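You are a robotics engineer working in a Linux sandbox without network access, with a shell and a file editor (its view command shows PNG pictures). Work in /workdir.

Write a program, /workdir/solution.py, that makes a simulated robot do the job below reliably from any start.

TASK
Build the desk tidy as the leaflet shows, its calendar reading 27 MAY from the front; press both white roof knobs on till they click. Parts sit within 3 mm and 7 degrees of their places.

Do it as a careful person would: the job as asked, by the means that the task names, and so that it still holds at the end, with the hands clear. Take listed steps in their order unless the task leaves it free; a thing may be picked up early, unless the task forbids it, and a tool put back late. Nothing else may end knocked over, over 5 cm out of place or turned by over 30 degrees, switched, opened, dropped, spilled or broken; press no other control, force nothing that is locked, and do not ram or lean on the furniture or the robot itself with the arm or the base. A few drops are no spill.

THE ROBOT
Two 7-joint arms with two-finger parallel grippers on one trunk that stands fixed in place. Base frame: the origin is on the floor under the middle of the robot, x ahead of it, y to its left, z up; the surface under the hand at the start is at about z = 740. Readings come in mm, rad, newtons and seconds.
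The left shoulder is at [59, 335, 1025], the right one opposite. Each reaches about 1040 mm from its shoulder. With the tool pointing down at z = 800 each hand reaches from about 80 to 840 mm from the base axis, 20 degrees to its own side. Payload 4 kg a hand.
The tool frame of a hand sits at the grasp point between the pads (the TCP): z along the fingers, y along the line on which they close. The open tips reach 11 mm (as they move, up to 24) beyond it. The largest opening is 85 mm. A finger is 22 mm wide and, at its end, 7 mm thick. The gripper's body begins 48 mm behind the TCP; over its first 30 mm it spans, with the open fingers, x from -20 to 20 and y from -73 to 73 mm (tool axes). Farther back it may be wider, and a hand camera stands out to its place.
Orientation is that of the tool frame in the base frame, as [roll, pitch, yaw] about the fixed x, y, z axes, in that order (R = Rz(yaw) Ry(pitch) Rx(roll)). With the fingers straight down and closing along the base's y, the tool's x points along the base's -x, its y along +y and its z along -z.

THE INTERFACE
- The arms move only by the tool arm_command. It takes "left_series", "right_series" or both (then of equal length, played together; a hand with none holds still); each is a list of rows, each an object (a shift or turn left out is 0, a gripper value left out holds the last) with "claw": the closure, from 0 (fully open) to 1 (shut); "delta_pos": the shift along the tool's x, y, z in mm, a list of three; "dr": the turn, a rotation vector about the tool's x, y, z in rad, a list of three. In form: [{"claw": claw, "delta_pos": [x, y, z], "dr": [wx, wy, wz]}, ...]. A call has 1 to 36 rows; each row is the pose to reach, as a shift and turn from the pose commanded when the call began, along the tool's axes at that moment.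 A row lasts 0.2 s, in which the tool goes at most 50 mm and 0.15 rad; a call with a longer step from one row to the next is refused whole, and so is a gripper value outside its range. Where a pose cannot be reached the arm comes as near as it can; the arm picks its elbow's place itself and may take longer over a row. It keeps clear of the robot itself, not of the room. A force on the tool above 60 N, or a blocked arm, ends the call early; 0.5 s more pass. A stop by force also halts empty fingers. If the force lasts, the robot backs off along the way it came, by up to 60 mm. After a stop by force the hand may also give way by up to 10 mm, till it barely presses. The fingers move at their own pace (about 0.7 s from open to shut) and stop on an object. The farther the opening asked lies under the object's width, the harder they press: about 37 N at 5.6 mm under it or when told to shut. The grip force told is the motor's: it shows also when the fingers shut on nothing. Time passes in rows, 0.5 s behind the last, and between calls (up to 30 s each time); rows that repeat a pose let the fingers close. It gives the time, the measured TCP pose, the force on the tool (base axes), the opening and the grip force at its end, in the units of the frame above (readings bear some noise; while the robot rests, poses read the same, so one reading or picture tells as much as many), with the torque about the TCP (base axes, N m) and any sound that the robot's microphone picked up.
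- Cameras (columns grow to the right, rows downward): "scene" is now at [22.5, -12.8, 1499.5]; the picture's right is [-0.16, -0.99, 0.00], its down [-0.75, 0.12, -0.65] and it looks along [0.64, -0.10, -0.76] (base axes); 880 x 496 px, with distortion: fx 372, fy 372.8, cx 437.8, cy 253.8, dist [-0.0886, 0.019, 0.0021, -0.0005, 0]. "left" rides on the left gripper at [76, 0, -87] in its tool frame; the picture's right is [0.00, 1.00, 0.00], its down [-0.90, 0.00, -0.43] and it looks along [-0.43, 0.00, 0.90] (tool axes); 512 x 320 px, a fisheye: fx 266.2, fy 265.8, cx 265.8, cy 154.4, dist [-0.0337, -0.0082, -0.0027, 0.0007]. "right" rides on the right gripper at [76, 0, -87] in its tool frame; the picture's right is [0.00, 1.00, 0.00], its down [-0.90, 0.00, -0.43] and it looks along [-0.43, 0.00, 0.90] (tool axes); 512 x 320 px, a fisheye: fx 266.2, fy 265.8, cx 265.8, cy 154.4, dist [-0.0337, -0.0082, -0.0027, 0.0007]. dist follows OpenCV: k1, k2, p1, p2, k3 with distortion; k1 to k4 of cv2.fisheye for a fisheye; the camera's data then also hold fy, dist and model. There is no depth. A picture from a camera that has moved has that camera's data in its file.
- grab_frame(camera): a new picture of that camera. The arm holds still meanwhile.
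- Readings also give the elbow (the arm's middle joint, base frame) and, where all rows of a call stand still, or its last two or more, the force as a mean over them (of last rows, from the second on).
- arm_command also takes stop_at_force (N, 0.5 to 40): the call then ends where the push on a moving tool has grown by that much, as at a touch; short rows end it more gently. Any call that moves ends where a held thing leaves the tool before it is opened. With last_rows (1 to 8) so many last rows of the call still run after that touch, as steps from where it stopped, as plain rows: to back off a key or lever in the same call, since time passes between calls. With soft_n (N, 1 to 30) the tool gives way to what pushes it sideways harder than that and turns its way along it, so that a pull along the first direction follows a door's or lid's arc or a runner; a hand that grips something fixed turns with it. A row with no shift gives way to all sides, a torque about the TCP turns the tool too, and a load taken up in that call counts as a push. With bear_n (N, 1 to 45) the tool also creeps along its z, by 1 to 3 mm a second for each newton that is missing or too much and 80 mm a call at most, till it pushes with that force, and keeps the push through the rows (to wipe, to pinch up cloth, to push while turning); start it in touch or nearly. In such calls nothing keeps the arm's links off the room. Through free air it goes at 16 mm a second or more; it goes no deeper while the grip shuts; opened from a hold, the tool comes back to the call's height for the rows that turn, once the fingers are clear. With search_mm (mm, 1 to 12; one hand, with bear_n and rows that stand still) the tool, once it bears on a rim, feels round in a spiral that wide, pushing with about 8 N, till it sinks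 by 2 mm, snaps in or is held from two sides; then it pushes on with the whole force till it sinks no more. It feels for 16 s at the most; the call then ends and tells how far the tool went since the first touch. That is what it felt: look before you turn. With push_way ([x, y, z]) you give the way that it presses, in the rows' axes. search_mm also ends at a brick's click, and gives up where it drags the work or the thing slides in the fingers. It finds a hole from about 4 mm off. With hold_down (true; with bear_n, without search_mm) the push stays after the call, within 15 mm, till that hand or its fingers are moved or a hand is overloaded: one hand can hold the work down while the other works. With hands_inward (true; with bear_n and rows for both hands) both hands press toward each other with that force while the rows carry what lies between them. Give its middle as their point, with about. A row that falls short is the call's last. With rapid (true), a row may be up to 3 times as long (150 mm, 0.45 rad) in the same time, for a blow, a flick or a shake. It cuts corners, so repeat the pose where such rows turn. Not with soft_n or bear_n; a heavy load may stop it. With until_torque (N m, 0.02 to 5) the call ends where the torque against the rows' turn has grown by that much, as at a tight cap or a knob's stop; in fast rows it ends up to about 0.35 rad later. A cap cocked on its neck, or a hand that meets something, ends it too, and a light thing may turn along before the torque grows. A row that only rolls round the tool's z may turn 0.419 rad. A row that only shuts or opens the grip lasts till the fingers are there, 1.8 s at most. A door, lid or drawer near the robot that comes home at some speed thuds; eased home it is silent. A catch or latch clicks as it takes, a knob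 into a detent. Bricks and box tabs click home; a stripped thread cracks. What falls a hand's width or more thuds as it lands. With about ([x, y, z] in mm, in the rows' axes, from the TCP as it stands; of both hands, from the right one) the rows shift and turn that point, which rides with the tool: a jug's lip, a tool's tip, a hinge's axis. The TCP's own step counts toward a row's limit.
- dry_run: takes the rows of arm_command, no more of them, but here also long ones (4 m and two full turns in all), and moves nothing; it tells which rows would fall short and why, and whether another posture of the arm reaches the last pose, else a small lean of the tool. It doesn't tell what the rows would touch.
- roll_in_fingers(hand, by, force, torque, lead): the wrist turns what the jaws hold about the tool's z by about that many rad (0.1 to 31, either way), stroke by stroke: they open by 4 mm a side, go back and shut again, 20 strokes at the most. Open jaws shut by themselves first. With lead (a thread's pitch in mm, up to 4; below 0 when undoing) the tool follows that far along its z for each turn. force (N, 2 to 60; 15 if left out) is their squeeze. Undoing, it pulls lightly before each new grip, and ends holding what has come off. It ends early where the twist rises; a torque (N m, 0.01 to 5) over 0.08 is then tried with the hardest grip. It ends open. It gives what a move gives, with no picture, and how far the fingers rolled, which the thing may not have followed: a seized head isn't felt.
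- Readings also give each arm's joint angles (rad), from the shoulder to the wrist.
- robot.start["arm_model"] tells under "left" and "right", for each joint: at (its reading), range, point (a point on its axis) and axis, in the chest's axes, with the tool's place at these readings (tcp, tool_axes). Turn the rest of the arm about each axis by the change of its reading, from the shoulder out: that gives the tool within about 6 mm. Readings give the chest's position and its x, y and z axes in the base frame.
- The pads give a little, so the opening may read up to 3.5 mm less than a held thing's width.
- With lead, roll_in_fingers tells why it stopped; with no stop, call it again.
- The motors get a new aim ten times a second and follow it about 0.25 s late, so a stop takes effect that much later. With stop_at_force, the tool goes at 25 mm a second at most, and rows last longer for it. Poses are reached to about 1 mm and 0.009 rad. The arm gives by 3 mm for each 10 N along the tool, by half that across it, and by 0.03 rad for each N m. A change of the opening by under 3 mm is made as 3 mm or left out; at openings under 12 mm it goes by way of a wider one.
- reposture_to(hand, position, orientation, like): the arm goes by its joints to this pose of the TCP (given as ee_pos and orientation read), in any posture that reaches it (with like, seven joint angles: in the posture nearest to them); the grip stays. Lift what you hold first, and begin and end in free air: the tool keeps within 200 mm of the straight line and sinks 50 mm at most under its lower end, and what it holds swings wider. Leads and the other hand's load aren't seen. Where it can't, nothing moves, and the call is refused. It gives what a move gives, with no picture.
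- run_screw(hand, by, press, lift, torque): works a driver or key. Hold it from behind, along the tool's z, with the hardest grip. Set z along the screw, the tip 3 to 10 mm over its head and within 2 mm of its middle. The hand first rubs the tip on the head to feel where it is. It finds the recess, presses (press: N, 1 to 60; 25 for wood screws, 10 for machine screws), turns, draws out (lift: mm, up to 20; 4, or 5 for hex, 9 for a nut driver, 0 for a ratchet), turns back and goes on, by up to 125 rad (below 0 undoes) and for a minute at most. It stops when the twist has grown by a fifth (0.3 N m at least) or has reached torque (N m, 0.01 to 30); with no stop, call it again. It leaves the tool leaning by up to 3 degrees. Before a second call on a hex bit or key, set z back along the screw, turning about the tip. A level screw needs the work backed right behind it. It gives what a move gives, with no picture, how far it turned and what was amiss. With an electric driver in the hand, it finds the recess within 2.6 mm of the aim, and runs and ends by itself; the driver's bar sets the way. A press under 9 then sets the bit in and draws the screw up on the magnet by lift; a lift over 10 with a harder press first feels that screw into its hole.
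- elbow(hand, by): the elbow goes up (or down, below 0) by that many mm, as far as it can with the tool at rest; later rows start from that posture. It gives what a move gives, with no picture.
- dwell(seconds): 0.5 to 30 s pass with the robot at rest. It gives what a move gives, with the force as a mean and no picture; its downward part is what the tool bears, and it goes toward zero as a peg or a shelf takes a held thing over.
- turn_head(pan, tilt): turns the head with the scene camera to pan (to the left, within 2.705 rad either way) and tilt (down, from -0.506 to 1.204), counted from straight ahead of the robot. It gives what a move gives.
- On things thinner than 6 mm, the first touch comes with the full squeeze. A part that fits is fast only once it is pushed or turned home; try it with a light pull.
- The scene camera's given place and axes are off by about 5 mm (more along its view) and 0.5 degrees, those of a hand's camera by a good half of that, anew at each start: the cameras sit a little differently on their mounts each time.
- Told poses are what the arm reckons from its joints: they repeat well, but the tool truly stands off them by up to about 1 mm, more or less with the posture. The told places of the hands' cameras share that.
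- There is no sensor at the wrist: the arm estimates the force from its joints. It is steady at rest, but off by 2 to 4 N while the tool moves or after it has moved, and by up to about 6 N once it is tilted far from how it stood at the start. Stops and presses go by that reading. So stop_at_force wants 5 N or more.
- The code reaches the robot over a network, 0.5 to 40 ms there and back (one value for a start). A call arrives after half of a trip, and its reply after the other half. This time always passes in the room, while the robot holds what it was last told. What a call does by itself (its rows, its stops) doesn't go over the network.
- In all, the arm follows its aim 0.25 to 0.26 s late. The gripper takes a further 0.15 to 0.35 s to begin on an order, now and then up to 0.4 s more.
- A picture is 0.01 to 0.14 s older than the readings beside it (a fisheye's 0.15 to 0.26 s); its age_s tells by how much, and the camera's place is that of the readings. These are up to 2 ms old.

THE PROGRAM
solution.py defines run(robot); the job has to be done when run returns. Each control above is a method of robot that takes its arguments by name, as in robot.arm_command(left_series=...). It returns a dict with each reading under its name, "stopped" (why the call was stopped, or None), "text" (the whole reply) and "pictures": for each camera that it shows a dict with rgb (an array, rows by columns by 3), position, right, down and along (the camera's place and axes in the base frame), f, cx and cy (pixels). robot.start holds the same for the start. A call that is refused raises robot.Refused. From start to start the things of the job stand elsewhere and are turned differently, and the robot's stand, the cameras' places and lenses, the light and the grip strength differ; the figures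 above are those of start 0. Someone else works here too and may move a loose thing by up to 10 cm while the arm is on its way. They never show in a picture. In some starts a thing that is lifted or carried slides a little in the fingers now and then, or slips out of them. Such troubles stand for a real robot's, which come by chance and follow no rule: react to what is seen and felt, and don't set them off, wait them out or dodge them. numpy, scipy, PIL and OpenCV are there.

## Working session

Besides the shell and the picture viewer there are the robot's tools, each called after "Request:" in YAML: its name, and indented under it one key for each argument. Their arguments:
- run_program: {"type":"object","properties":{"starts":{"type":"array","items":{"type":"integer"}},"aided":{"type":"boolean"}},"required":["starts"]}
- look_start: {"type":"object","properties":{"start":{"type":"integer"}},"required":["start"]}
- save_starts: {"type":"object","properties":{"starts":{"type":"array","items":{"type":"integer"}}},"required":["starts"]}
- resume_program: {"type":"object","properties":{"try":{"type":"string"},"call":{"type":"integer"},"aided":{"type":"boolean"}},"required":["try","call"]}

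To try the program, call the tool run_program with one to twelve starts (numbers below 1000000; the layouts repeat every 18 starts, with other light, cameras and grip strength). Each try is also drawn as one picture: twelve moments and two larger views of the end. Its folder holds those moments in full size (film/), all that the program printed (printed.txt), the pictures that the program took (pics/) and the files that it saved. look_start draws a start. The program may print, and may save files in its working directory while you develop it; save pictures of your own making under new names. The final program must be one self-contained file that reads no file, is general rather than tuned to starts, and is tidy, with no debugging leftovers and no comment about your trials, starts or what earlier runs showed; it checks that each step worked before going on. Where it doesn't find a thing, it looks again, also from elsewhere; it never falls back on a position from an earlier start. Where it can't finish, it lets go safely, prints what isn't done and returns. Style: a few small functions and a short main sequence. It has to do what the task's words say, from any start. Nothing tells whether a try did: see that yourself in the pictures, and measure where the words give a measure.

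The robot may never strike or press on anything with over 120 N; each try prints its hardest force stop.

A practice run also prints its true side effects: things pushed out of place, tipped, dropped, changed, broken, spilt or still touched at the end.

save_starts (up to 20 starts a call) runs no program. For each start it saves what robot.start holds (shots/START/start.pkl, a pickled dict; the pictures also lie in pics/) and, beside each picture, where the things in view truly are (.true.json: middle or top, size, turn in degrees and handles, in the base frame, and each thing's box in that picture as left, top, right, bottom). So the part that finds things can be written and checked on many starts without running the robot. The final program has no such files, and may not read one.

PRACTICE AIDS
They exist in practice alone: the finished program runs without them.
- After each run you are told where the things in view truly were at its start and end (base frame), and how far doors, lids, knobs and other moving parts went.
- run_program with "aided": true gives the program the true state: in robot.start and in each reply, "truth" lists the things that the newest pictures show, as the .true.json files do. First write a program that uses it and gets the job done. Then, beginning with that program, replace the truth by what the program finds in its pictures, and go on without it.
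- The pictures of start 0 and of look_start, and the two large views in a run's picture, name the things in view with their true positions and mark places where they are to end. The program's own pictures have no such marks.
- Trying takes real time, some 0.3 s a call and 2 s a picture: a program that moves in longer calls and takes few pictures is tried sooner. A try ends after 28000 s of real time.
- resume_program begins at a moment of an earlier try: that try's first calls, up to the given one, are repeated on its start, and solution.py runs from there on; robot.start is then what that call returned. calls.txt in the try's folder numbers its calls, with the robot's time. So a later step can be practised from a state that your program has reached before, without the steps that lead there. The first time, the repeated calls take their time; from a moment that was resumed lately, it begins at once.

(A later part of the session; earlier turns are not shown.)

```bash
cd /workdir; cat dev/src/15_kit.py dev/src/20_vision.py dev/tv.py
```

```text
# ---------------------------------------------------------------- the kit
# A part's frame lies as in the finished tidy: x to the right seen from the front, y to the back, z up.

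def both(box):
    """A box and its mirror image in x."""
    return [box, (-box[1], -box[0], *box[2:])]


def gap(u):
    return u - 3.3, u + 3.3


def tall_wall(side):
    """The ledge is on the side that faces the middle of the tidy."""
    ledge = (*sorted((-3 * side, -8.5 * side)), -38, 21.5, 0, 26, "wood")
    return Shape([(-3, 3, -38, 38, 0, 84, "purple"), (-3, 3, -15, 9, -8, 0, "purple"), ledge],
                 [(-4, 4, *gap(-25), 45, 85), (-4, 4, *gap(25), -1, 35)], [(-2.3, 2.3, -11.3, -6.7, 84, 100, "wood")])


BASE = Shape([(-130, 130, -46, 46, -13, 0, "wood")],
             [*both((*gap(40.5), -16.3, 8.3, -9, 1)), *both((*gap(108.5), -16.3, 8.3, -9, 1)),
              *both((42.7, 73.3, *gap(24), -9, 1))])
BACK_WALL = Shape([(-123.5, 123.5, -3, 3, 0, 70, "wood"), *both((43, 73, -3, 3, -8, 0, "wood"))],
                  [c for x, z in ((40.5, 35), (74.5, 52), (108.5, 35)) for c in both((*gap(x), -4, 4, z, 71))])
END_WALL = Shape([(-3, 3, -38, 38, 0, 70, "teal"), (-3, 3, -15, 9, -8, 0, "teal")],
                 [(-4, 4, *gap(-25), 45, 71), (-4, 4, *gap(25), -1, 35)])
DIVIDER = Shape([(-3, 3, -38, 38, 0, 70, "yellow")], [(-4, 4, *gap(y), -1, 52) for y in (-25, 25)])
FRONT_PANEL = Shape([(-43, 43, -3, 3, 45, 70, "pink"), (-36.7, 43, -3, 3, 0, 45, "pink")],
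                    [(*gap(28), -4, 4, -1, 45), (*gap(-6), -4, 4, 52, 71)])
DRAWER = Shape([(-31.5, 31.5, -28.5, -25, 0, 24, "pink"), (-31.5, 31.5, 25, 28.5, 0, 24, "wood"),
                *both((28, 31.5, -25, 25, 0, 24, "wood")), (-28, 28, -25, 25, 0, 3, "wood")],
               blunt=[(-5, 5, -39.5, -28.5, 7, 17, None)])
SHELF = Shape([(-37, 37, -29.5, 29.5, 0, 6, "wood"), (-29, 29, 7, 13, 6, 34, "wood")])
ROOF = Shape([(-52.5, 52.5, -29, 29, 0, 6, "wood")], [(-10, 10, *gap(0), -1, 7)])


def bar(colour):
    return Shape([(-36, 36, -6, 6, -6, 6, colour)])


def cube(colour):
    return Shape([(-18, 18, -18, 18, -18, 18, colour)])


# ---------------------------------------------------------------- seeing

class View:
    """A picture with its camera. The mount is the camera's small error, shared by its views."""

    def __init__(self, picture, mount, tool=None, width=85.0):
        u, _, vt = np.linalg.svd(np.c_[picture["right"], picture["down"], picture["along"]])
        self.told, self.mount = pose(picture["position"], u @ vt), mount
        self.focal = np.array([picture["f"], picture.get("fy", picture["f"])])
        self.centre = np.array([picture["cx"], picture["cy"]])
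        self.dist = np.asarray(picture.get("dist", np.zeros(5)), float)
        self.fisheye = picture.get("model") == "fisheye"
        self.rgb = cv2.GaussianBlur(picture["rgb"].astype(np.float32), (0, 0), 0.6)
        self.tool, self.fingers = tool, []
        if tool is not None:
            grown = [(*(np.array(b[:6]) + [-1, 1, 0, 0, 0, 1]), b[6]) for b in finger_boxes(width)]
            self.fingers = [Body(Shape([], blunt=grown), tool)]

    @property
    def T(self):
        return self.told @ self.mount.T

    @property
    def eye(self):
        return self.T[:3, 3]

    def lens(self, q):
        """Pixels of points in the camera's own frame."""
        xy, z, k = q[..., :2], q[..., 2:], self.dist
        if self.fisheye:
            r = np.linalg.norm(xy, axis=-1, keepdims=True) + 1e-9
            t = np.minimum(np.arctan2(r, z), 1.4)
            xy = xy / r * t * np.polyval([*k[3::-1], 1], t * t)
        else:
            xy = np.clip(xy / np.maximum(z, 1e-3), -2, 2)
            r2 = (xy ** 2).sum(-1, keepdims=True)
            xy = xy * (np.polyval([k[4], k[1], k[0], 1], r2) + 2 * xy @ k[[3, 2], None]) + r2 * k[[3, 2]]
        return xy * self.focal + self.centre

    def pixels(self, points):
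        return self.lens(put(inv(self.T), points))

    def slope(self, points):
        """Pixels per mm along the base's axes, as (n, 2, 3)."""
        return np.stack([self.pixels(points + d / 2) - self.pixels(points - d / 2) for d in (X, Y, Z)], -1)

    def sees(self, points, bodies=()):
        uv = self.pixels(points)
        ok = (uv > 4).all(1) & (uv < np.array(self.rgb.shape[1::-1]) - 5).all(1)
        if self.fisheye:
            ok &= np.linalg.norm(uv - self.centre, axis=1) < 245
        for body in [*self.fingers, *bodies]:
            ok[ok] = ~body.hides(points[ok], self.eye)
        return ok

    def sample(self, uv, image=None):
        uv = np.ascontiguousarray(uv, np.float32)
        return cv2.remap(self.rgb if image is None else image, uv, None, cv2.INTER_LINEAR,
                         borderMode=cv2.BORDER_REPLICATE)

    def nearest_edges(self, uv, tangent, reach):
        """Offsets across each edge point to the likeliest picture edge, and their strength (0 to 1)."""
        t = np.arange(-reach - 1.5, reach + 1.6, 0.5)
        line = uv[:, None] + t[:, None] * (tangent[:, ::-1] * [-1, 1])[:, None]
        profile = sum(self.sample(line + s * tangent[:, None]) for s in (-1.5, -0.5, 0.5, 1.5)) / 4
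        step = np.linalg.norm(profile[:, 3:] - profile[:, :-3], axis=2)
        t = t[1:-2] + 0.25
        a, b, c = step[:, :-2], step[:, 1:-1], step[:, 2:]
        floor = 4 + 0.04 * profile.mean((1, 2))[:, None]
        strength = np.where((b > a) & (b >= c) & (b > floor), b / (b + 3 * floor), 0)
        best = (strength * np.exp(-(t[1:-1] / reach) ** 2)).argmax(1)
        a, b, c, strength = (v[np.arange(len(uv)), best] for v in (a, b, c, strength))
        return t[1:-1][best] + 0.25 * (a - c) / np.minimum(a - 2 * b + c, -1e-6), strength


def edge_terms(view, body, shown, reach):
    """For the shown edge points: offsets to the picture's edges, strengths, pixels per mm, places."""
    P = put(body.T, body.shape.points[shown])
    slope = view.slope(P)
    tangent = np.einsum("nij,nj->ni", slope, body.shape.along[shown] @ body.T[:3, :3].T)
    length = np.linalg.norm(tangent, axis=1)
    tangent /= length[:, None] + 1e-9
    offset, strength = view.nearest_edges(view.pixels(P), tangent, reach)
    across = np.einsum("ni,nij->nj", tangent[:, ::-1] * [-1, 1], slope)
    return offset, strength * np.minimum(length * 1.5, 1), across, P


def motion_terms(across, P, T):
    """Pixels per shift and turn of the frame T, along its own axes."""
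    g, arm = across @ T[:3, :3], put(inv(T), P)
    return np.c_[g, np.cross(arm, g)]


def fit(views, bodies, free, others=(), reaches=(5, 4, 3, 2, 1.5, 1.5)):
    """Moves bodies and camera mounts till the models' edges lie on those in the pictures.

    free maps each of them to its leeway (three shifts, three turns); others only hide things.
    Returns for each body the share of its edge points in view that lie on a picture edge.
    """
    index = {thing: slice(6 * i, 6 * i + 6) for i, thing in enumerate(free)}
    first = {thing: thing.T for thing in free}
    prior = 1 / np.concatenate([np.broadcast_to(s, 6) for s in free.values()]) ** 2
    for k, reach in enumerate(reaches):
        if k % 3 == 0:
            shown = {(v, b): v.sees(put(b.T, b.shape.points), [*bodies, *others]) for v in views for b in bodies}
        A, y, strengths, agree = [np.zeros((0, len(prior)))], [[]], [[]], {b: [[]] for b in bodies}
        for (view, body), mask in shown.items():
            if mask.any():
                offset, strength, across, P = edge_terms(view, body, mask, reach)
                rows = np.zeros((len(P), len(prior)))
                if body in free:
                    rows[:, index[body]] = motion_terms(across, P, body.T)
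                if view.mount in free:
                    rows[:, index[view.mount]] = -motion_terms(across, P, view.T)
                A.append(rows), y.append(offset), strengths.append(strength)
                agree[body].append((strength > 0) & (np.abs(offset) < 0.8))
        A, y, strengths = np.vstack(A), np.concatenate(y), np.concatenate(strengths)
        drift = np.concatenate([twist(inv(first[thing]) @ thing.T) for thing in free])
        step = np.zeros(len(prior))
        for scale in (reach, reach / 2, reach / 4, reach / 4):
            w = 4 * strengths / (1 + ((y - A @ step) / scale) ** 2) ** 2
            step = np.linalg.solve(A.T * w @ A + np.diag(prior), A.T @ (w * y) - prior * drift)
        for thing, i in index.items():
            thing.T = thing.T @ pose(step[i][:3], step[i][3:])
    return [np.concatenate(agree[b]).sum() / max(len(np.concatenate(agree[b])), 12) for b in bodies]


import sys,json,glob,pickle,time
sys.path.insert(0,'/workdir/dev')
from sol import *
np.set_printoptions(precision=2,suppress=True,linewidth=200)
KS=[0,1,2,3,4,5,6,7,8,9,11]
def data(k):
    D=pickle.load(open(f'/workdir/runs/008_start{k}/data.pkl','rb'))
    for v in D.values():
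        for p in v: p['rgb']=cv2.imdecode(np.frombuffer(p['rgb'],np.uint8),1)
    return D
def mk(p,mount): 
    v=View(p,mount,pose(p['tool'][0],p['tool'][1]) if p['model']=='fisheye' else None); v.raw=p['rgb']; return v
def truth(D,n): return sorted([t for t in D['scene'][0]['truth'] if t['name']==n],key=lambda t:-t['centre'][1])
def tpose(t,shape): return pose(t['centre'],Z*t['yaw']*DEG)@pose(-shape.middle)
def save(f,im): cv2.imwrite(f,np.ascontiguousarray(np.clip(im,0,255).astype(np.uint8)[...,::-1]))
def draw(v,bodies,s=4,crop=None,others=(),size=None,gain=1):
    im=cv2.resize(np.clip(getattr(v,'raw',v.rgb)*float(gain),0,255).astype(np.uint8),None,fx=s,fy=s,interpolation=cv2.INTER_CUBIC); al=[]
    for b in bodies:
        P=put(b.T,b.shape.points)
        if not len(P): continue
        m=v.sees(P,[*bodies,*others]); uv=(v.pixels(P[m])+.5)*s-.5; al.append(uv)
        for u in uv: cv2.circle(im,(int(u[0]*16),int(u[1]*16)),16,(255,0,0),-1,cv2.LINE_AA,4)
    if size:
        c=(v.pixels(bodies[0].middle if crop is None else np.array(crop,float))+.5)*s
        im=cv2.getRectSubPix(im,size,(float(c[0]),float(c[1])))
    return im
def grid(ims,n):
    ims=list(ims)
    while len(ims)%n: ims.append(ims[0]*0)
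    return np.vstack([np.hstack(ims[i:i+n]) for i in range(0,len(ims),n)])
def rect(v,O,ex,ey,w,h,s):
    a,b=np.meshgrid(np.arange(int(w*s))/s,np.arange(int(h*s))/s)
    return cv2.remap(getattr(v,'raw',v.rgb),v.pixels(np.array(O)+a[...,None]*np.array(ex)+b[...,None]*np.array(ey)).astype(np.float32),None,cv2.INTER_CUBIC)
def calib(D,h):
    m=Body(None,np.eye(4)); vs=[mk(p,m) for p in D['cal'+h]]; b=Body(BASE,tpose(truth(D,'desk tidy base')[0],BASE))
    q=fit(vs,[b],{b:[5,5,2,.004,.004,.05],m:[3,3,3,.006,.006,.006]},reaches=(8,6,5,4,3,2,1.5,1.5,1.5))
    return m,b,vs,q
```

```bash
cd /workdir; cat dev/lib0.py dev/util.py; cat solution.py | tail -120
```

```text
import numpy as np, cv2, pickle, time
from scipy.spatial.transform import Rotation as Rot

def unit(v):
    v=np.asarray(v,float); return v/np.linalg.norm(v)
class Cam:
    def __init__(s,p):
        s.rgb=p.get('rgb'); s.pos=np.array(p['position'],float)
        R=np.array([p['right'],p['down'],p['along']],float).T
        u,_,vt=np.linalg.svd(R); s.R=u@vt
        s.fx=p['f']; s.fy=p.get('fy',p['f']); s.cx=p['cx']; s.cy=p['cy']; s.dist=np.array(p['dist'],float); s.fish=p['model']=='fisheye'
        s.K=np.array([[s.fx,0,s.cx],[0,s.fy,s.cy],[0,0,1.]])
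    def project(s,P):
        q=(np.asarray(P,float)-s.pos)@s.R
        x,y,z=q[...,0],q[...,1],q[...,2]
        d=s.dist
        if s.fish:
            r=np.hypot(x,y)+1e-12; t=np.arctan2(r,z); t2=t*t
            k=t*(1+t2*(d[0]+t2*(d[1]+t2*(d[2]+t2*d[3]))))/r
            a,b=x*k,y*k
        else:
            z=np.maximum(z,1e-6);x=x/z;y=y/z;r2=np.minimum(x*x+y*y,4);k=1+r2*(d[0]+r2*(d[1]+r2*d[4]))
            a=x*k+2*d[2]*x*y+d[3]*(r2+2*x*x); b=y*k+d[2]*(r2+2*y*y)+2*d[3]*x*y
        return np.stack([a*s.fx+s.cx,b*s.fy+s.cy],-1)
    def ray(s,uv):
        uv=np.asarray(uv,float).reshape(-1,1,2)
        if s.fish: n=cv2.fisheye.undistortPoints(uv,s.K,s.dist[:4])
        else: n=cv2.undistortPointsIter(uv,s.K,s.dist,None,None,(3,30,1e-8))
        n=n.reshape(-1,2); d=np.c_[n,np.ones(len(n))]@s.R.T
        return d/np.linalg.norm(d,axis=1,keepdims=True)
    def on_z(s,uv,z):
        d=s.ray(uv); return s.pos+d*((z-s.pos[2])/d[:,2])[:,None]
def frame(z,y):
    z=unit(z); y=np.asarray(y,float); y=unit(y-z*(y@z)); return np.c_[np.cross(y,z),y,z]
CAM_AT=np.array([76.,0,-87]); CAM_R=np.array([[0,1,0],[-.9026,0,-.4305],[-.4305,0,.9026]]).T

UP=np.array([0,0,1.])
def rot(v): return Rot.from_rotvec(v).as_matrix()
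def Rz(a): return rot([0,0,a])
def Ry(a): return rot([0,a,0])
def tip(w): return 24.3-57.15*(1-np.cos(np.arcsin((w/2-5.5)/57.15)))
class Bot:
    def __init__(s,robot):
        s.r=robot; s.last=dict(robot.start); s.cmd={h:s.pose(h) for h in ('left','right')}
        s.S={'left':np.array([60,330,1025.]),'right':np.array([60,-330,1025.])}
    def pose(s,h):
        return np.array(s.last[h+'_ee_pos'],float),Rot.from_euler('xyz',s.last[h+'_orientation']).as_matrix()
    def upd(s,r):
        s.last.update(r); return r
    def forearm(s,h,p,z):
        d=p-309.5*z-s.S[h]; L=np.linalg.norm(d); Lc=min(L,734.9)
        a=np.arccos(d[2]/L)+np.arccos((Lc*Lc+314.3**2-420.8**2)/(2*Lc*314.3))
        return Rz(np.arctan2(d[1],d[0]))@Ry(a),L
    def wrist(s,h,p,R):
        F,L=s.forearm(h,p,R[:,2]); return Rot.from_matrix(F.T@R@Rz(np.pi)).as_euler('ZYZ'),L
    def swivel(s,h):
        p,R=s.pose(h); d=unit(p-309.5*R[:,2]-s.S[h]); e=np.array(s.last[h+'_elbow'])-s.S[h]; e-=d*(e@d); u=unit(UP-d*d[2])
        return np.degrees(np.arctan2(e@np.cross(u,d),e@u))
    def go(s,h,p,R=None,claw=None,step=45,turn=.14,hold=0,**kw):
        p0,R0=s.cmd[h]; R=R0 if R is None else R; p=np.array(p,float)
        q=s.last[h+'_joint angles'][6]*(1 if h=='left' else -1)
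        a0=s.wrist(h,p0,R0)[0][2]; a0+=2*np.pi*np.round((q-a0)/2/np.pi); w,L=s.wrist(h,p,R)
        if L>733: print('too far',h,p,L); return
        sw=np.cross(R0[:,2],R[:,2]); n=np.linalg.norm(sw); sw=sw/(n+1e-12)*np.arctan2(n,R0[:,2]@R[:,2])
        M=(rot(sw)@R0).T@R; tw=np.arctan2(M[1,0],M[0,0]); tw+=2*np.pi*np.round((w[2]-a0-tw)/2/np.pi)
        n=int(max(1,np.ceil(np.linalg.norm(p-p0)/step),np.ceil(np.hypot(np.linalg.norm(sw),tw)/turn)))
        poses=[(p0+(p-p0)*t,rot(sw*t)@R0@Rz(tw*t)) for t in np.arange(1,n+1)/n]+[(p,R)]*hold
        while poses:
            k=20 if abs(tw)>2.8 else 36
            part,poses=poses[:k],poses[k:]
            p0,R0=s.cmd[h]
            rows=[dict(delta_pos=(R0.T@(a-p0)).tolist(),dr=Rot.from_matrix(R0.T@b).as_rotvec().tolist()) for a,b in part]
            if claw is not None:
                for r in rows: r['claw']=claw
            r=s.upd(s.r.arm_command(**{h+'_series':rows},**kw))
            s.cmd[h]=part[-1]
            if r['stopped']:
                print('stopped',r['stopped'][:80]); s.cmd[h]=s.pose(h); break
        a,b=s.pose(h)
        e=np.linalg.norm(a-p)
        s.log.write(f"{h} {np.round(p,1)} err {np.round(a-p,1)} {np.round(Rot.from_matrix(b@R.T).as_rotvec(),3)} sw {s.swivel(h):.0f} q {s.last[h+'_joint angles']} an {np.round(w,2)} F {s.last[h+'_contact_force']} w {s.last[h+'_grip_width']}\n"); s.log.flush()
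        if e>4: print('short',h,np.round(p),np.round(a-p,1)); s.cmd[h]=s.pose(h)
        return r
    log=None
    def grip(s,h,w): return s.go(h,s.cmd[h][0],claw=float(np.clip(1-w/85,0,1)))
    def cam_to(s,h,pos,along,right):
        z=unit(along); x=np.array(right,float); x=unit(x-z*(x@z)); Rc=np.c_[x,np.cross(z,x),z]
        R=Rc@CAM_R.T; u,_,vt=np.linalg.svd(R); R=u@vt
        return s.go(h,np.array(pos)-R@CAM_AT,R)
    def pic(s,c):
        r=s.upd(s.r.grab_frame(camera=c)); return r['pictures'][c]
import sys,json,glob,os
sys.path.insert(0,'/workdir/dev')
from lib0 import *
def load(f):
    j=json.load(open(f[:-4]+'.json')); j['rgb']=cv2.imread(f)[...,::-1].copy(); return Cam(j)
def tri(cams,uvs):
    A=np.zeros((3,3));b=np.zeros(3)
    for c,uv in zip(cams,uvs):
        d=c.ray(uv)[0];M=np.eye(3)-np.outer(d,d);A+=M;b+=M@c.pos
    P=np.linalg.solve(A,b)
    return P,max(np.linalg.norm(c.project(P)-uv) for c,uv in zip(cams,uvs))
def rect(c,O,ex,ey,w,h,s,interp=cv2.INTER_CUBIC):
    u,v=np.meshgrid(np.arange(int(w*s))/s,np.arange(int(h*s))/s)
    P=np.array(O)+u[...,None]*np.array(ex)+v[...,None]*np.array(ey)
    m=c.project(P).astype(np.float32)
    return cv2.remap(c.rgb,m[...,0],m[...,1],interp),m
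def save(f,im): cv2.imwrite(f,np.ascontiguousarray(np.clip(im,0,255).astype(np.uint8)[...,::-1]))
def data(k):
    D=pickle.load(open(f'/workdir/runs/008_start{k}/data.pkl','rb'))
    for v in D.values():
        for p in v: p['rgb']=cv2.imdecode(np.frombuffer(p['rgb'],np.uint8),1)
    return D
KS=[0,1,2,3,4,5,6,7,8,9,11]
        if s.fish:
            r=np.hypot(x,y)+1e-12; t=np.arctan2(r,z); t2=t*t
            k=t*(1+t2*(d[0]+t2*(d[1]+t2*(d[2]+t2*d[3]))))/r
            a,b=x*k,y*k
        else:
            z=np.maximum(z,1e-6);x=x/z;y=y/z;r2=np.minimum(x*x+y*y,4);k=1+r2*(d[0]+r2*(d[1]+r2*d[4]))
            a=x*k+2*d[2]*x*y+d[3]*(r2+2*x*x); b=y*k+d[2]*(r2+2*y*y)+2*d[3]*x*y
        return np.stack([a*s.fx+s.cx,b*s.fy+s.cy],-1)
    def ray(s,uv):
        uv=np.asarray(uv,float).reshape(-1,1,2)
        if s.fish: n=cv2.fisheye.undistortPoints(uv,s.K,s.dist[:4])
        else: n=cv2.undistortPointsIter(uv,s.K,s.dist,None,None,(3,30,1e-8))
        n=n.reshape(-1,2); d=np.c_[n,np.ones(len(n))]@s.R.T
        return d/np.linalg.norm(d,axis=1,keepdims=True)
    def on_z(s,uv,z):
        d=s.ray(uv); return s.pos+d*((z-s.pos[2])/d[:,2])[:,None]
def frame(z,y):
    z=unit(z); y=np.asarray(y,float); y=unit(y-z*(y@z)); return np.c_[np.cross(y,z),y,z]
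CAM_AT=np.array([76.,0,-87]); CAM_R=np.array([[0,1,0],[-.9026,0,-.4305],[-.4305,0,.9026]]).T

UP=np.array([0,0,1.])
def rot(v): return Rot.from_rotvec(v).as_matrix()
def Rz(a): return rot([0,0,a])
def Ry(a): return rot([0,a,0])
def tip(w): return 24.3-57.15*(1-np.cos(np.arcsin((w/2-5.5)/57.15)))
class Bot:
    def __init__(s,robot):
        s.r=robot; s.last=dict(robot.start); s.cmd={h:s.pose(h) for h in ('left','right')}
        s.S={'left':np.array([60,330,1025.]),'right':np.array([60,-330,1025.])}
    def pose(s,h):
        return np.array(s.last[h+'_ee_pos'],float),Rot.from_euler('xyz',s.last[h+'_orientation']).as_matrix()
    def upd(s,r):
        s.last.update(r); return r
    def forearm(s,h,p,z):
        d=p-309.5*z-s.S[h]; L=np.linalg.norm(d); Lc=min(L,734.9)
        a=np.arccos(d[2]/L)+np.arccos((Lc*Lc+314.3**2-420.8**2)/(2*Lc*314.3))
        return Rz(np.arctan2(d[1],d[0]))@Ry(a),L
    def wrist(s,h,p,R):
        F,L=s.forearm(h,p,R[:,2]); return Rot.from_matrix(F.T@R@Rz(np.pi)).as_euler('ZYZ'),L
    def swivel(s,h):
        p,R=s.pose(h); d=unit(p-309.5*R[:,2]-s.S[h]); e=np.array(s.last[h+'_elbow'])-s.S[h]; e-=d*(e@d); u=unit(UP-d*d[2])
        return np.degrees(np.arctan2(e@np.cross(u,d),e@u))
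    def go(s,h,p,R=None,claw=None,step=45,turn=.14,hold=0,**kw):
        p0,R0=s.cmd[h]; R=R0 if R is None else R; p=np.array(p,float)
        q=s.last[h+'_joint angles'][6]*(1 if h=='left' else -1)
        a0=s.wrist(h,p0,R0)[0][2]; a0+=2*np.pi*np.round((q-a0)/2/np.pi); w,L=s.wrist(h,p,R)
        if L>733: print('too far',h,p,L); return
        sw=np.cross(R0[:,2],R[:,2]); n=np.linalg.norm(sw); sw=sw/(n+1e-12)*np.arctan2(n,R0[:,2]@R[:,2])
        M=(rot(sw)@R0).T@R; tw=np.arctan2(M[1,0],M[0,0]); tw+=2*np.pi*np.round((w[2]-a0-tw)/2/np.pi)
        n=int(max(1,np.ceil(np.linalg.norm(p-p0)/step),np.ceil(np.hypot(np.linalg.norm(sw),tw)/turn)))
        poses=[(p0+(p-p0)*t,rot(sw*t)@R0@Rz(tw*t)) for t in np.arange(1,n+1)/n]+[(p,R)]*hold
        while poses:
            k=20 if abs(tw)>2.8 else 36
            part,poses=poses[:k],poses[k:]
            p0,R0=s.cmd[h]
            rows=[dict(delta_pos=(R0.T@(a-p0)).tolist(),dr=Rot.from_matrix(R0.T@b).as_rotvec().tolist()) for a,b in part]
            if claw is not None:
                for r in rows: r['claw']=claw
            r=s.upd(s.r.arm_command(**{h+'_series':rows},**kw))
            s.cmd[h]=part[-1]
            if r['stopped']:
                print('stopped',r['stopped'][:80]); s.cmd[h]=s.pose(h); break
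        a,b=s.pose(h)
        e=np.linalg.norm(a-p)
        s.log.write(f"{h} {np.round(p,1)} err {np.round(a-p,1)} {np.round(Rot.from_matrix(b@R.T).as_rotvec(),3)} sw {s.swivel(h):.0f} q {s.last[h+'_joint angles']} an {np.round(w,2)} F {s.last[h+'_contact_force']} w {s.last[h+'_grip_width']}\n"); s.log.flush()
        if e>4: print('short',h,np.round(p),np.round(a-p,1)); s.cmd[h]=s.pose(h)
        return r
    log=open('log.txt','w')
    def grip(s,h,w): return s.go(h,s.cmd[h][0],claw=float(np.clip(1-w/85,0,1)))
    def cam_to(s,h,pos,along,right):
        z=unit(along); x=np.array(right,float); x=unit(x-z*(x@z)); Rc=np.c_[x,np.cross(z,x),z]
        R=Rc@CAM_R.T; u,_,vt=np.linalg.svd(R); R=u@vt
        return s.go(h,np.array(pos)-R@CAM_AT,R)
    def pic(s,c):
        r=s.upd(s.r.grab_frame(camera=c)); return r['pictures'][c]
def run(robot):
    b=Bot(robot); D={}
    def fix(h):
        s=b.swivel(h)
        if abs(s)>20:
            t=b.last['time_s']; b.upd(robot.elbow(hand=h,by=300)); b.log.write(f"elbow {s:.0f} -> {b.swivel(h):.0f} dt {b.last['time_s']-t:.1f} {np.round(b.pose(h)[0]-b.cmd[h][0],1)}\n")
    def park(h):
        p=b.cmd[h][0]
        if p[2]<900: b.go(h,p+[-30,0,60])
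        b.go(h,[210,410 if h=='left' else -410,1050],frame(-UP,[0,-1,0])); fix(h)
    def shot(h,k):
        r=b.upd(robot.grab_frame(camera=h)); p=dict(r['pictures'][h]); p['tool']=b.pose('left' if h=='scene' else h); p['truth']=r['truth']; D.setdefault(k,[]).append(p)
    def out(h,P):
        d=np.array(P,float)-b.S[h]; d[2]=0; return unit(d),np.linalg.norm(d)
    def look(h,P,k,tilt=25,spin=0,d=200):
        u,r=out(h,P)
        while True:
            t=np.radians(tilt); R=frame(u*np.sin(t)-UP*np.cos(t),np.cross(u,UP))@Rz(spin)
            p=np.array(P)-d*(R@CAM_R[:,2])-R@CAM_AT
            if b.wrist(h,p,R)[1]<715: break
            tilt+=3
        b.go(h,p,R); fix(h); shot(h,k)
    park('right'); park('left')
    b.upd(robot.turn_head(pan=-0.05,tilt=0.9)); shot('scene','scene')
    th={}
    for t in D['scene'][0]['truth']: th.setdefault(t['name'],[]).append(t)
    c=np.array(th['desk tidy base'][0]['centre'])
    for h in ('left','right'):
        u,r=out(h,c); p=b.S[h]+u*min(r,620); p[2]=890
        b.go(h,p+[0,0,30],frame(-UP,np.cross(u,UP))); fix(h)
        for a in (-2.2,-.75,.75,2.2):
            b.go(h,p,frame(-UP,np.cross(u,UP))@Rz(a)); shot(h,'cal'+h)
        look(h,c,'cal'+h,tilt=40,d=240)
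        if h=='left':
            look(h,th['tidy back wall'][0]['centre'],'back',tilt=45,d=240)
            m=np.mean([t['centre'] for t in th['pen divider']+th['front panel']],0)
            look(h,m,'rack',tilt=25,d=260); look(h,m,'rack',tilt=55,d=260)
        else:
            for n in ('little drawer','calendar shelf','green month bar','blue month bar','white month bar','pink date cube'):
                if n in th:
                    P=th[n][0]['centre']; look(h,P,n,tilt=30,d=210)
        park(h)
    for v in D.values():
        for p in v: p['rgb']=cv2.imencode('.png',p['rgb'])[1].tobytes()
    pickle.dump(D,open('data.pkl','wb'))
```

View /workdir/start0/pics/000_scene.png

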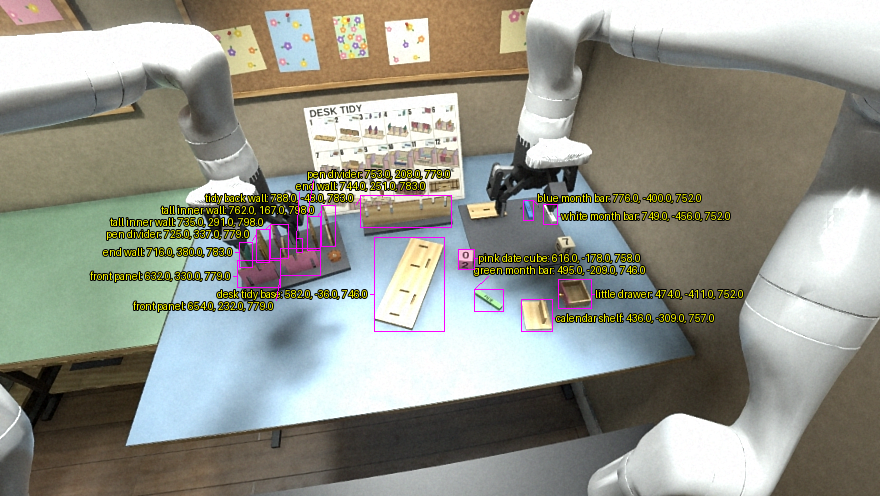

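```bash
cd /workdir; ls pics | head -30; ls runs/004_start1 runs/004_start1/pics runs/005_start4/pics | head -80; ls /tmp/*.png | head -50; cat shots/0/pics/*scene*.true.json | head -c 1500
```

```text
runs/004_start1:
calls.txt
film
film.png
pics
printed.txt
solution.py

runs/004_start1/pics:
000_left.json
000_left.png
000_right.json
000_right.png
000_scene.json
000_scene.png
004_right.json
004_right.png
006_right.json
006_right.png
008_right.json
008_right.png
010_right.json
010_right.png
012_right.json
012_right.png
014_right.json
014_right.png
017_right.json
017_right.png
019_right.json
019_right.png
021_right.json
021_right.png
023_right.json
023_right.png
025_right.json
025_right.png
028_right.json
028_right.png
030_right.json
030_right.png
032_right.json
032_right.png
034_right.json
034_right.png
036_right.json
036_right.png
039_right.json
039_right.png
041_right.json
041_right.png
046_left.json
046_left.png
048_left.json
048_left.png
051_left.json
051_left.png
053_left.json
053_left.png
055_left.json
055_left.png
057_left.json
057_left.png
060_left.json
060_left.png
062_left.json
062_left.png
064_left.json
064_left.png
066_left.json
066_left.png
068_left.json
068_left.png
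070_left.json
070_left.png
073_left.json
073_left.png
075_left.json
075_left.png
077_left.json
/tmp/a.png
/tmp/l0.png
/tmp/l1.png
/tmp/l2.png
/tmp/m0.png
/tmp/m1.png
/tmp/m2.png
{"time_s": 0.0, "things": [{"name": "desk tidy base", "centre": [582.0, -36.0, 746.0], "size": [260.0, 92.0, 13.0], "yaw": 154.0, "tilt": 0, "foot_top_z": [740.0, 753.0], "box": [374, 237, 444, 331]}, {"name": "tidy back wall", "centre": [788.0, -48.0, 783.0], "size": [247.0, 6.0, 78.0], "yaw": -88.0, "tilt": 0, "foot_top_z": [744.0, 822.0], "box": [360, 195, 451, 227]}, {"name": "tall inner wall", "centre": [735.0, 291.0, 798.0], "size": [12.0, 76.0, 108.0], "yaw": -78.0, "tilt": 0, "foot_top_z": [744.0, 852.0], "box": [270, 224, 288, 258]}, {"name": "tall inner wall", "centre": [762.0, 167.0, 798.0], "size": [12.0, 76.0, 108.0], "yaw": -78.0, "tilt": 0, "foot_top_z": [744.0, 852.0], "box": [321, 205, 335, 246]}, {"name": "end wall", "centre": [716.0, 380.0, 783.0], "size": [6.0, 76.0, 78.0], "yaw": -78.0, "tilt": 0, "foot_top_z": [744.0, 822.0], "box": [239, 242, 252, 267]}, {"name": "end wall", "centre": [744.0, 251.0, 783.0], "size": [6.0, 76.0, 78.0], "yaw": -78.0, "tilt": 0, "foot_top_z": [744.0, 822.0], "box": [296, 238, 302, 252]}, {"name": "front panel", "centre": [632.0, 330.0, 779.0], "size": [86.0, 6.0, 70.0], "yaw": 102.0, "tilt": 0, "foot_top_z": [744.0, 814.0], "box": [237, 260, 280, 287]}, {"name": "front panel", "centre": [654.0, 232.0, 779.0], "size": [86.0, 6.0, 70.0], "yaw": -78.0, "tilt": 0, "foot_top_z": [744.0, 814.0], "box": [280, 248, 320, 275]}, {"name": "pen divider", "centre": [753.0, 208.0, 779.0], "size": [6.0, 76.0, 70.0], "yaw": -78.0, "tilt": 
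```

```bash
cd /tmp; python -c "
import cv2
for f in ['a','l0','l1','l2','m0','m1','m2']:
    print(f,cv2.imread(f+'.png').shape)"
```

```text
a (1044, 1704, 3)
l0 (1012, 1221, 3)
l1 (1012, 1221, 3)
l2 (1012, 1221, 3)
m0 (1488, 1760, 3)
m1 (1488, 1760, 3)
m2 (1488, 1760, 3)
```

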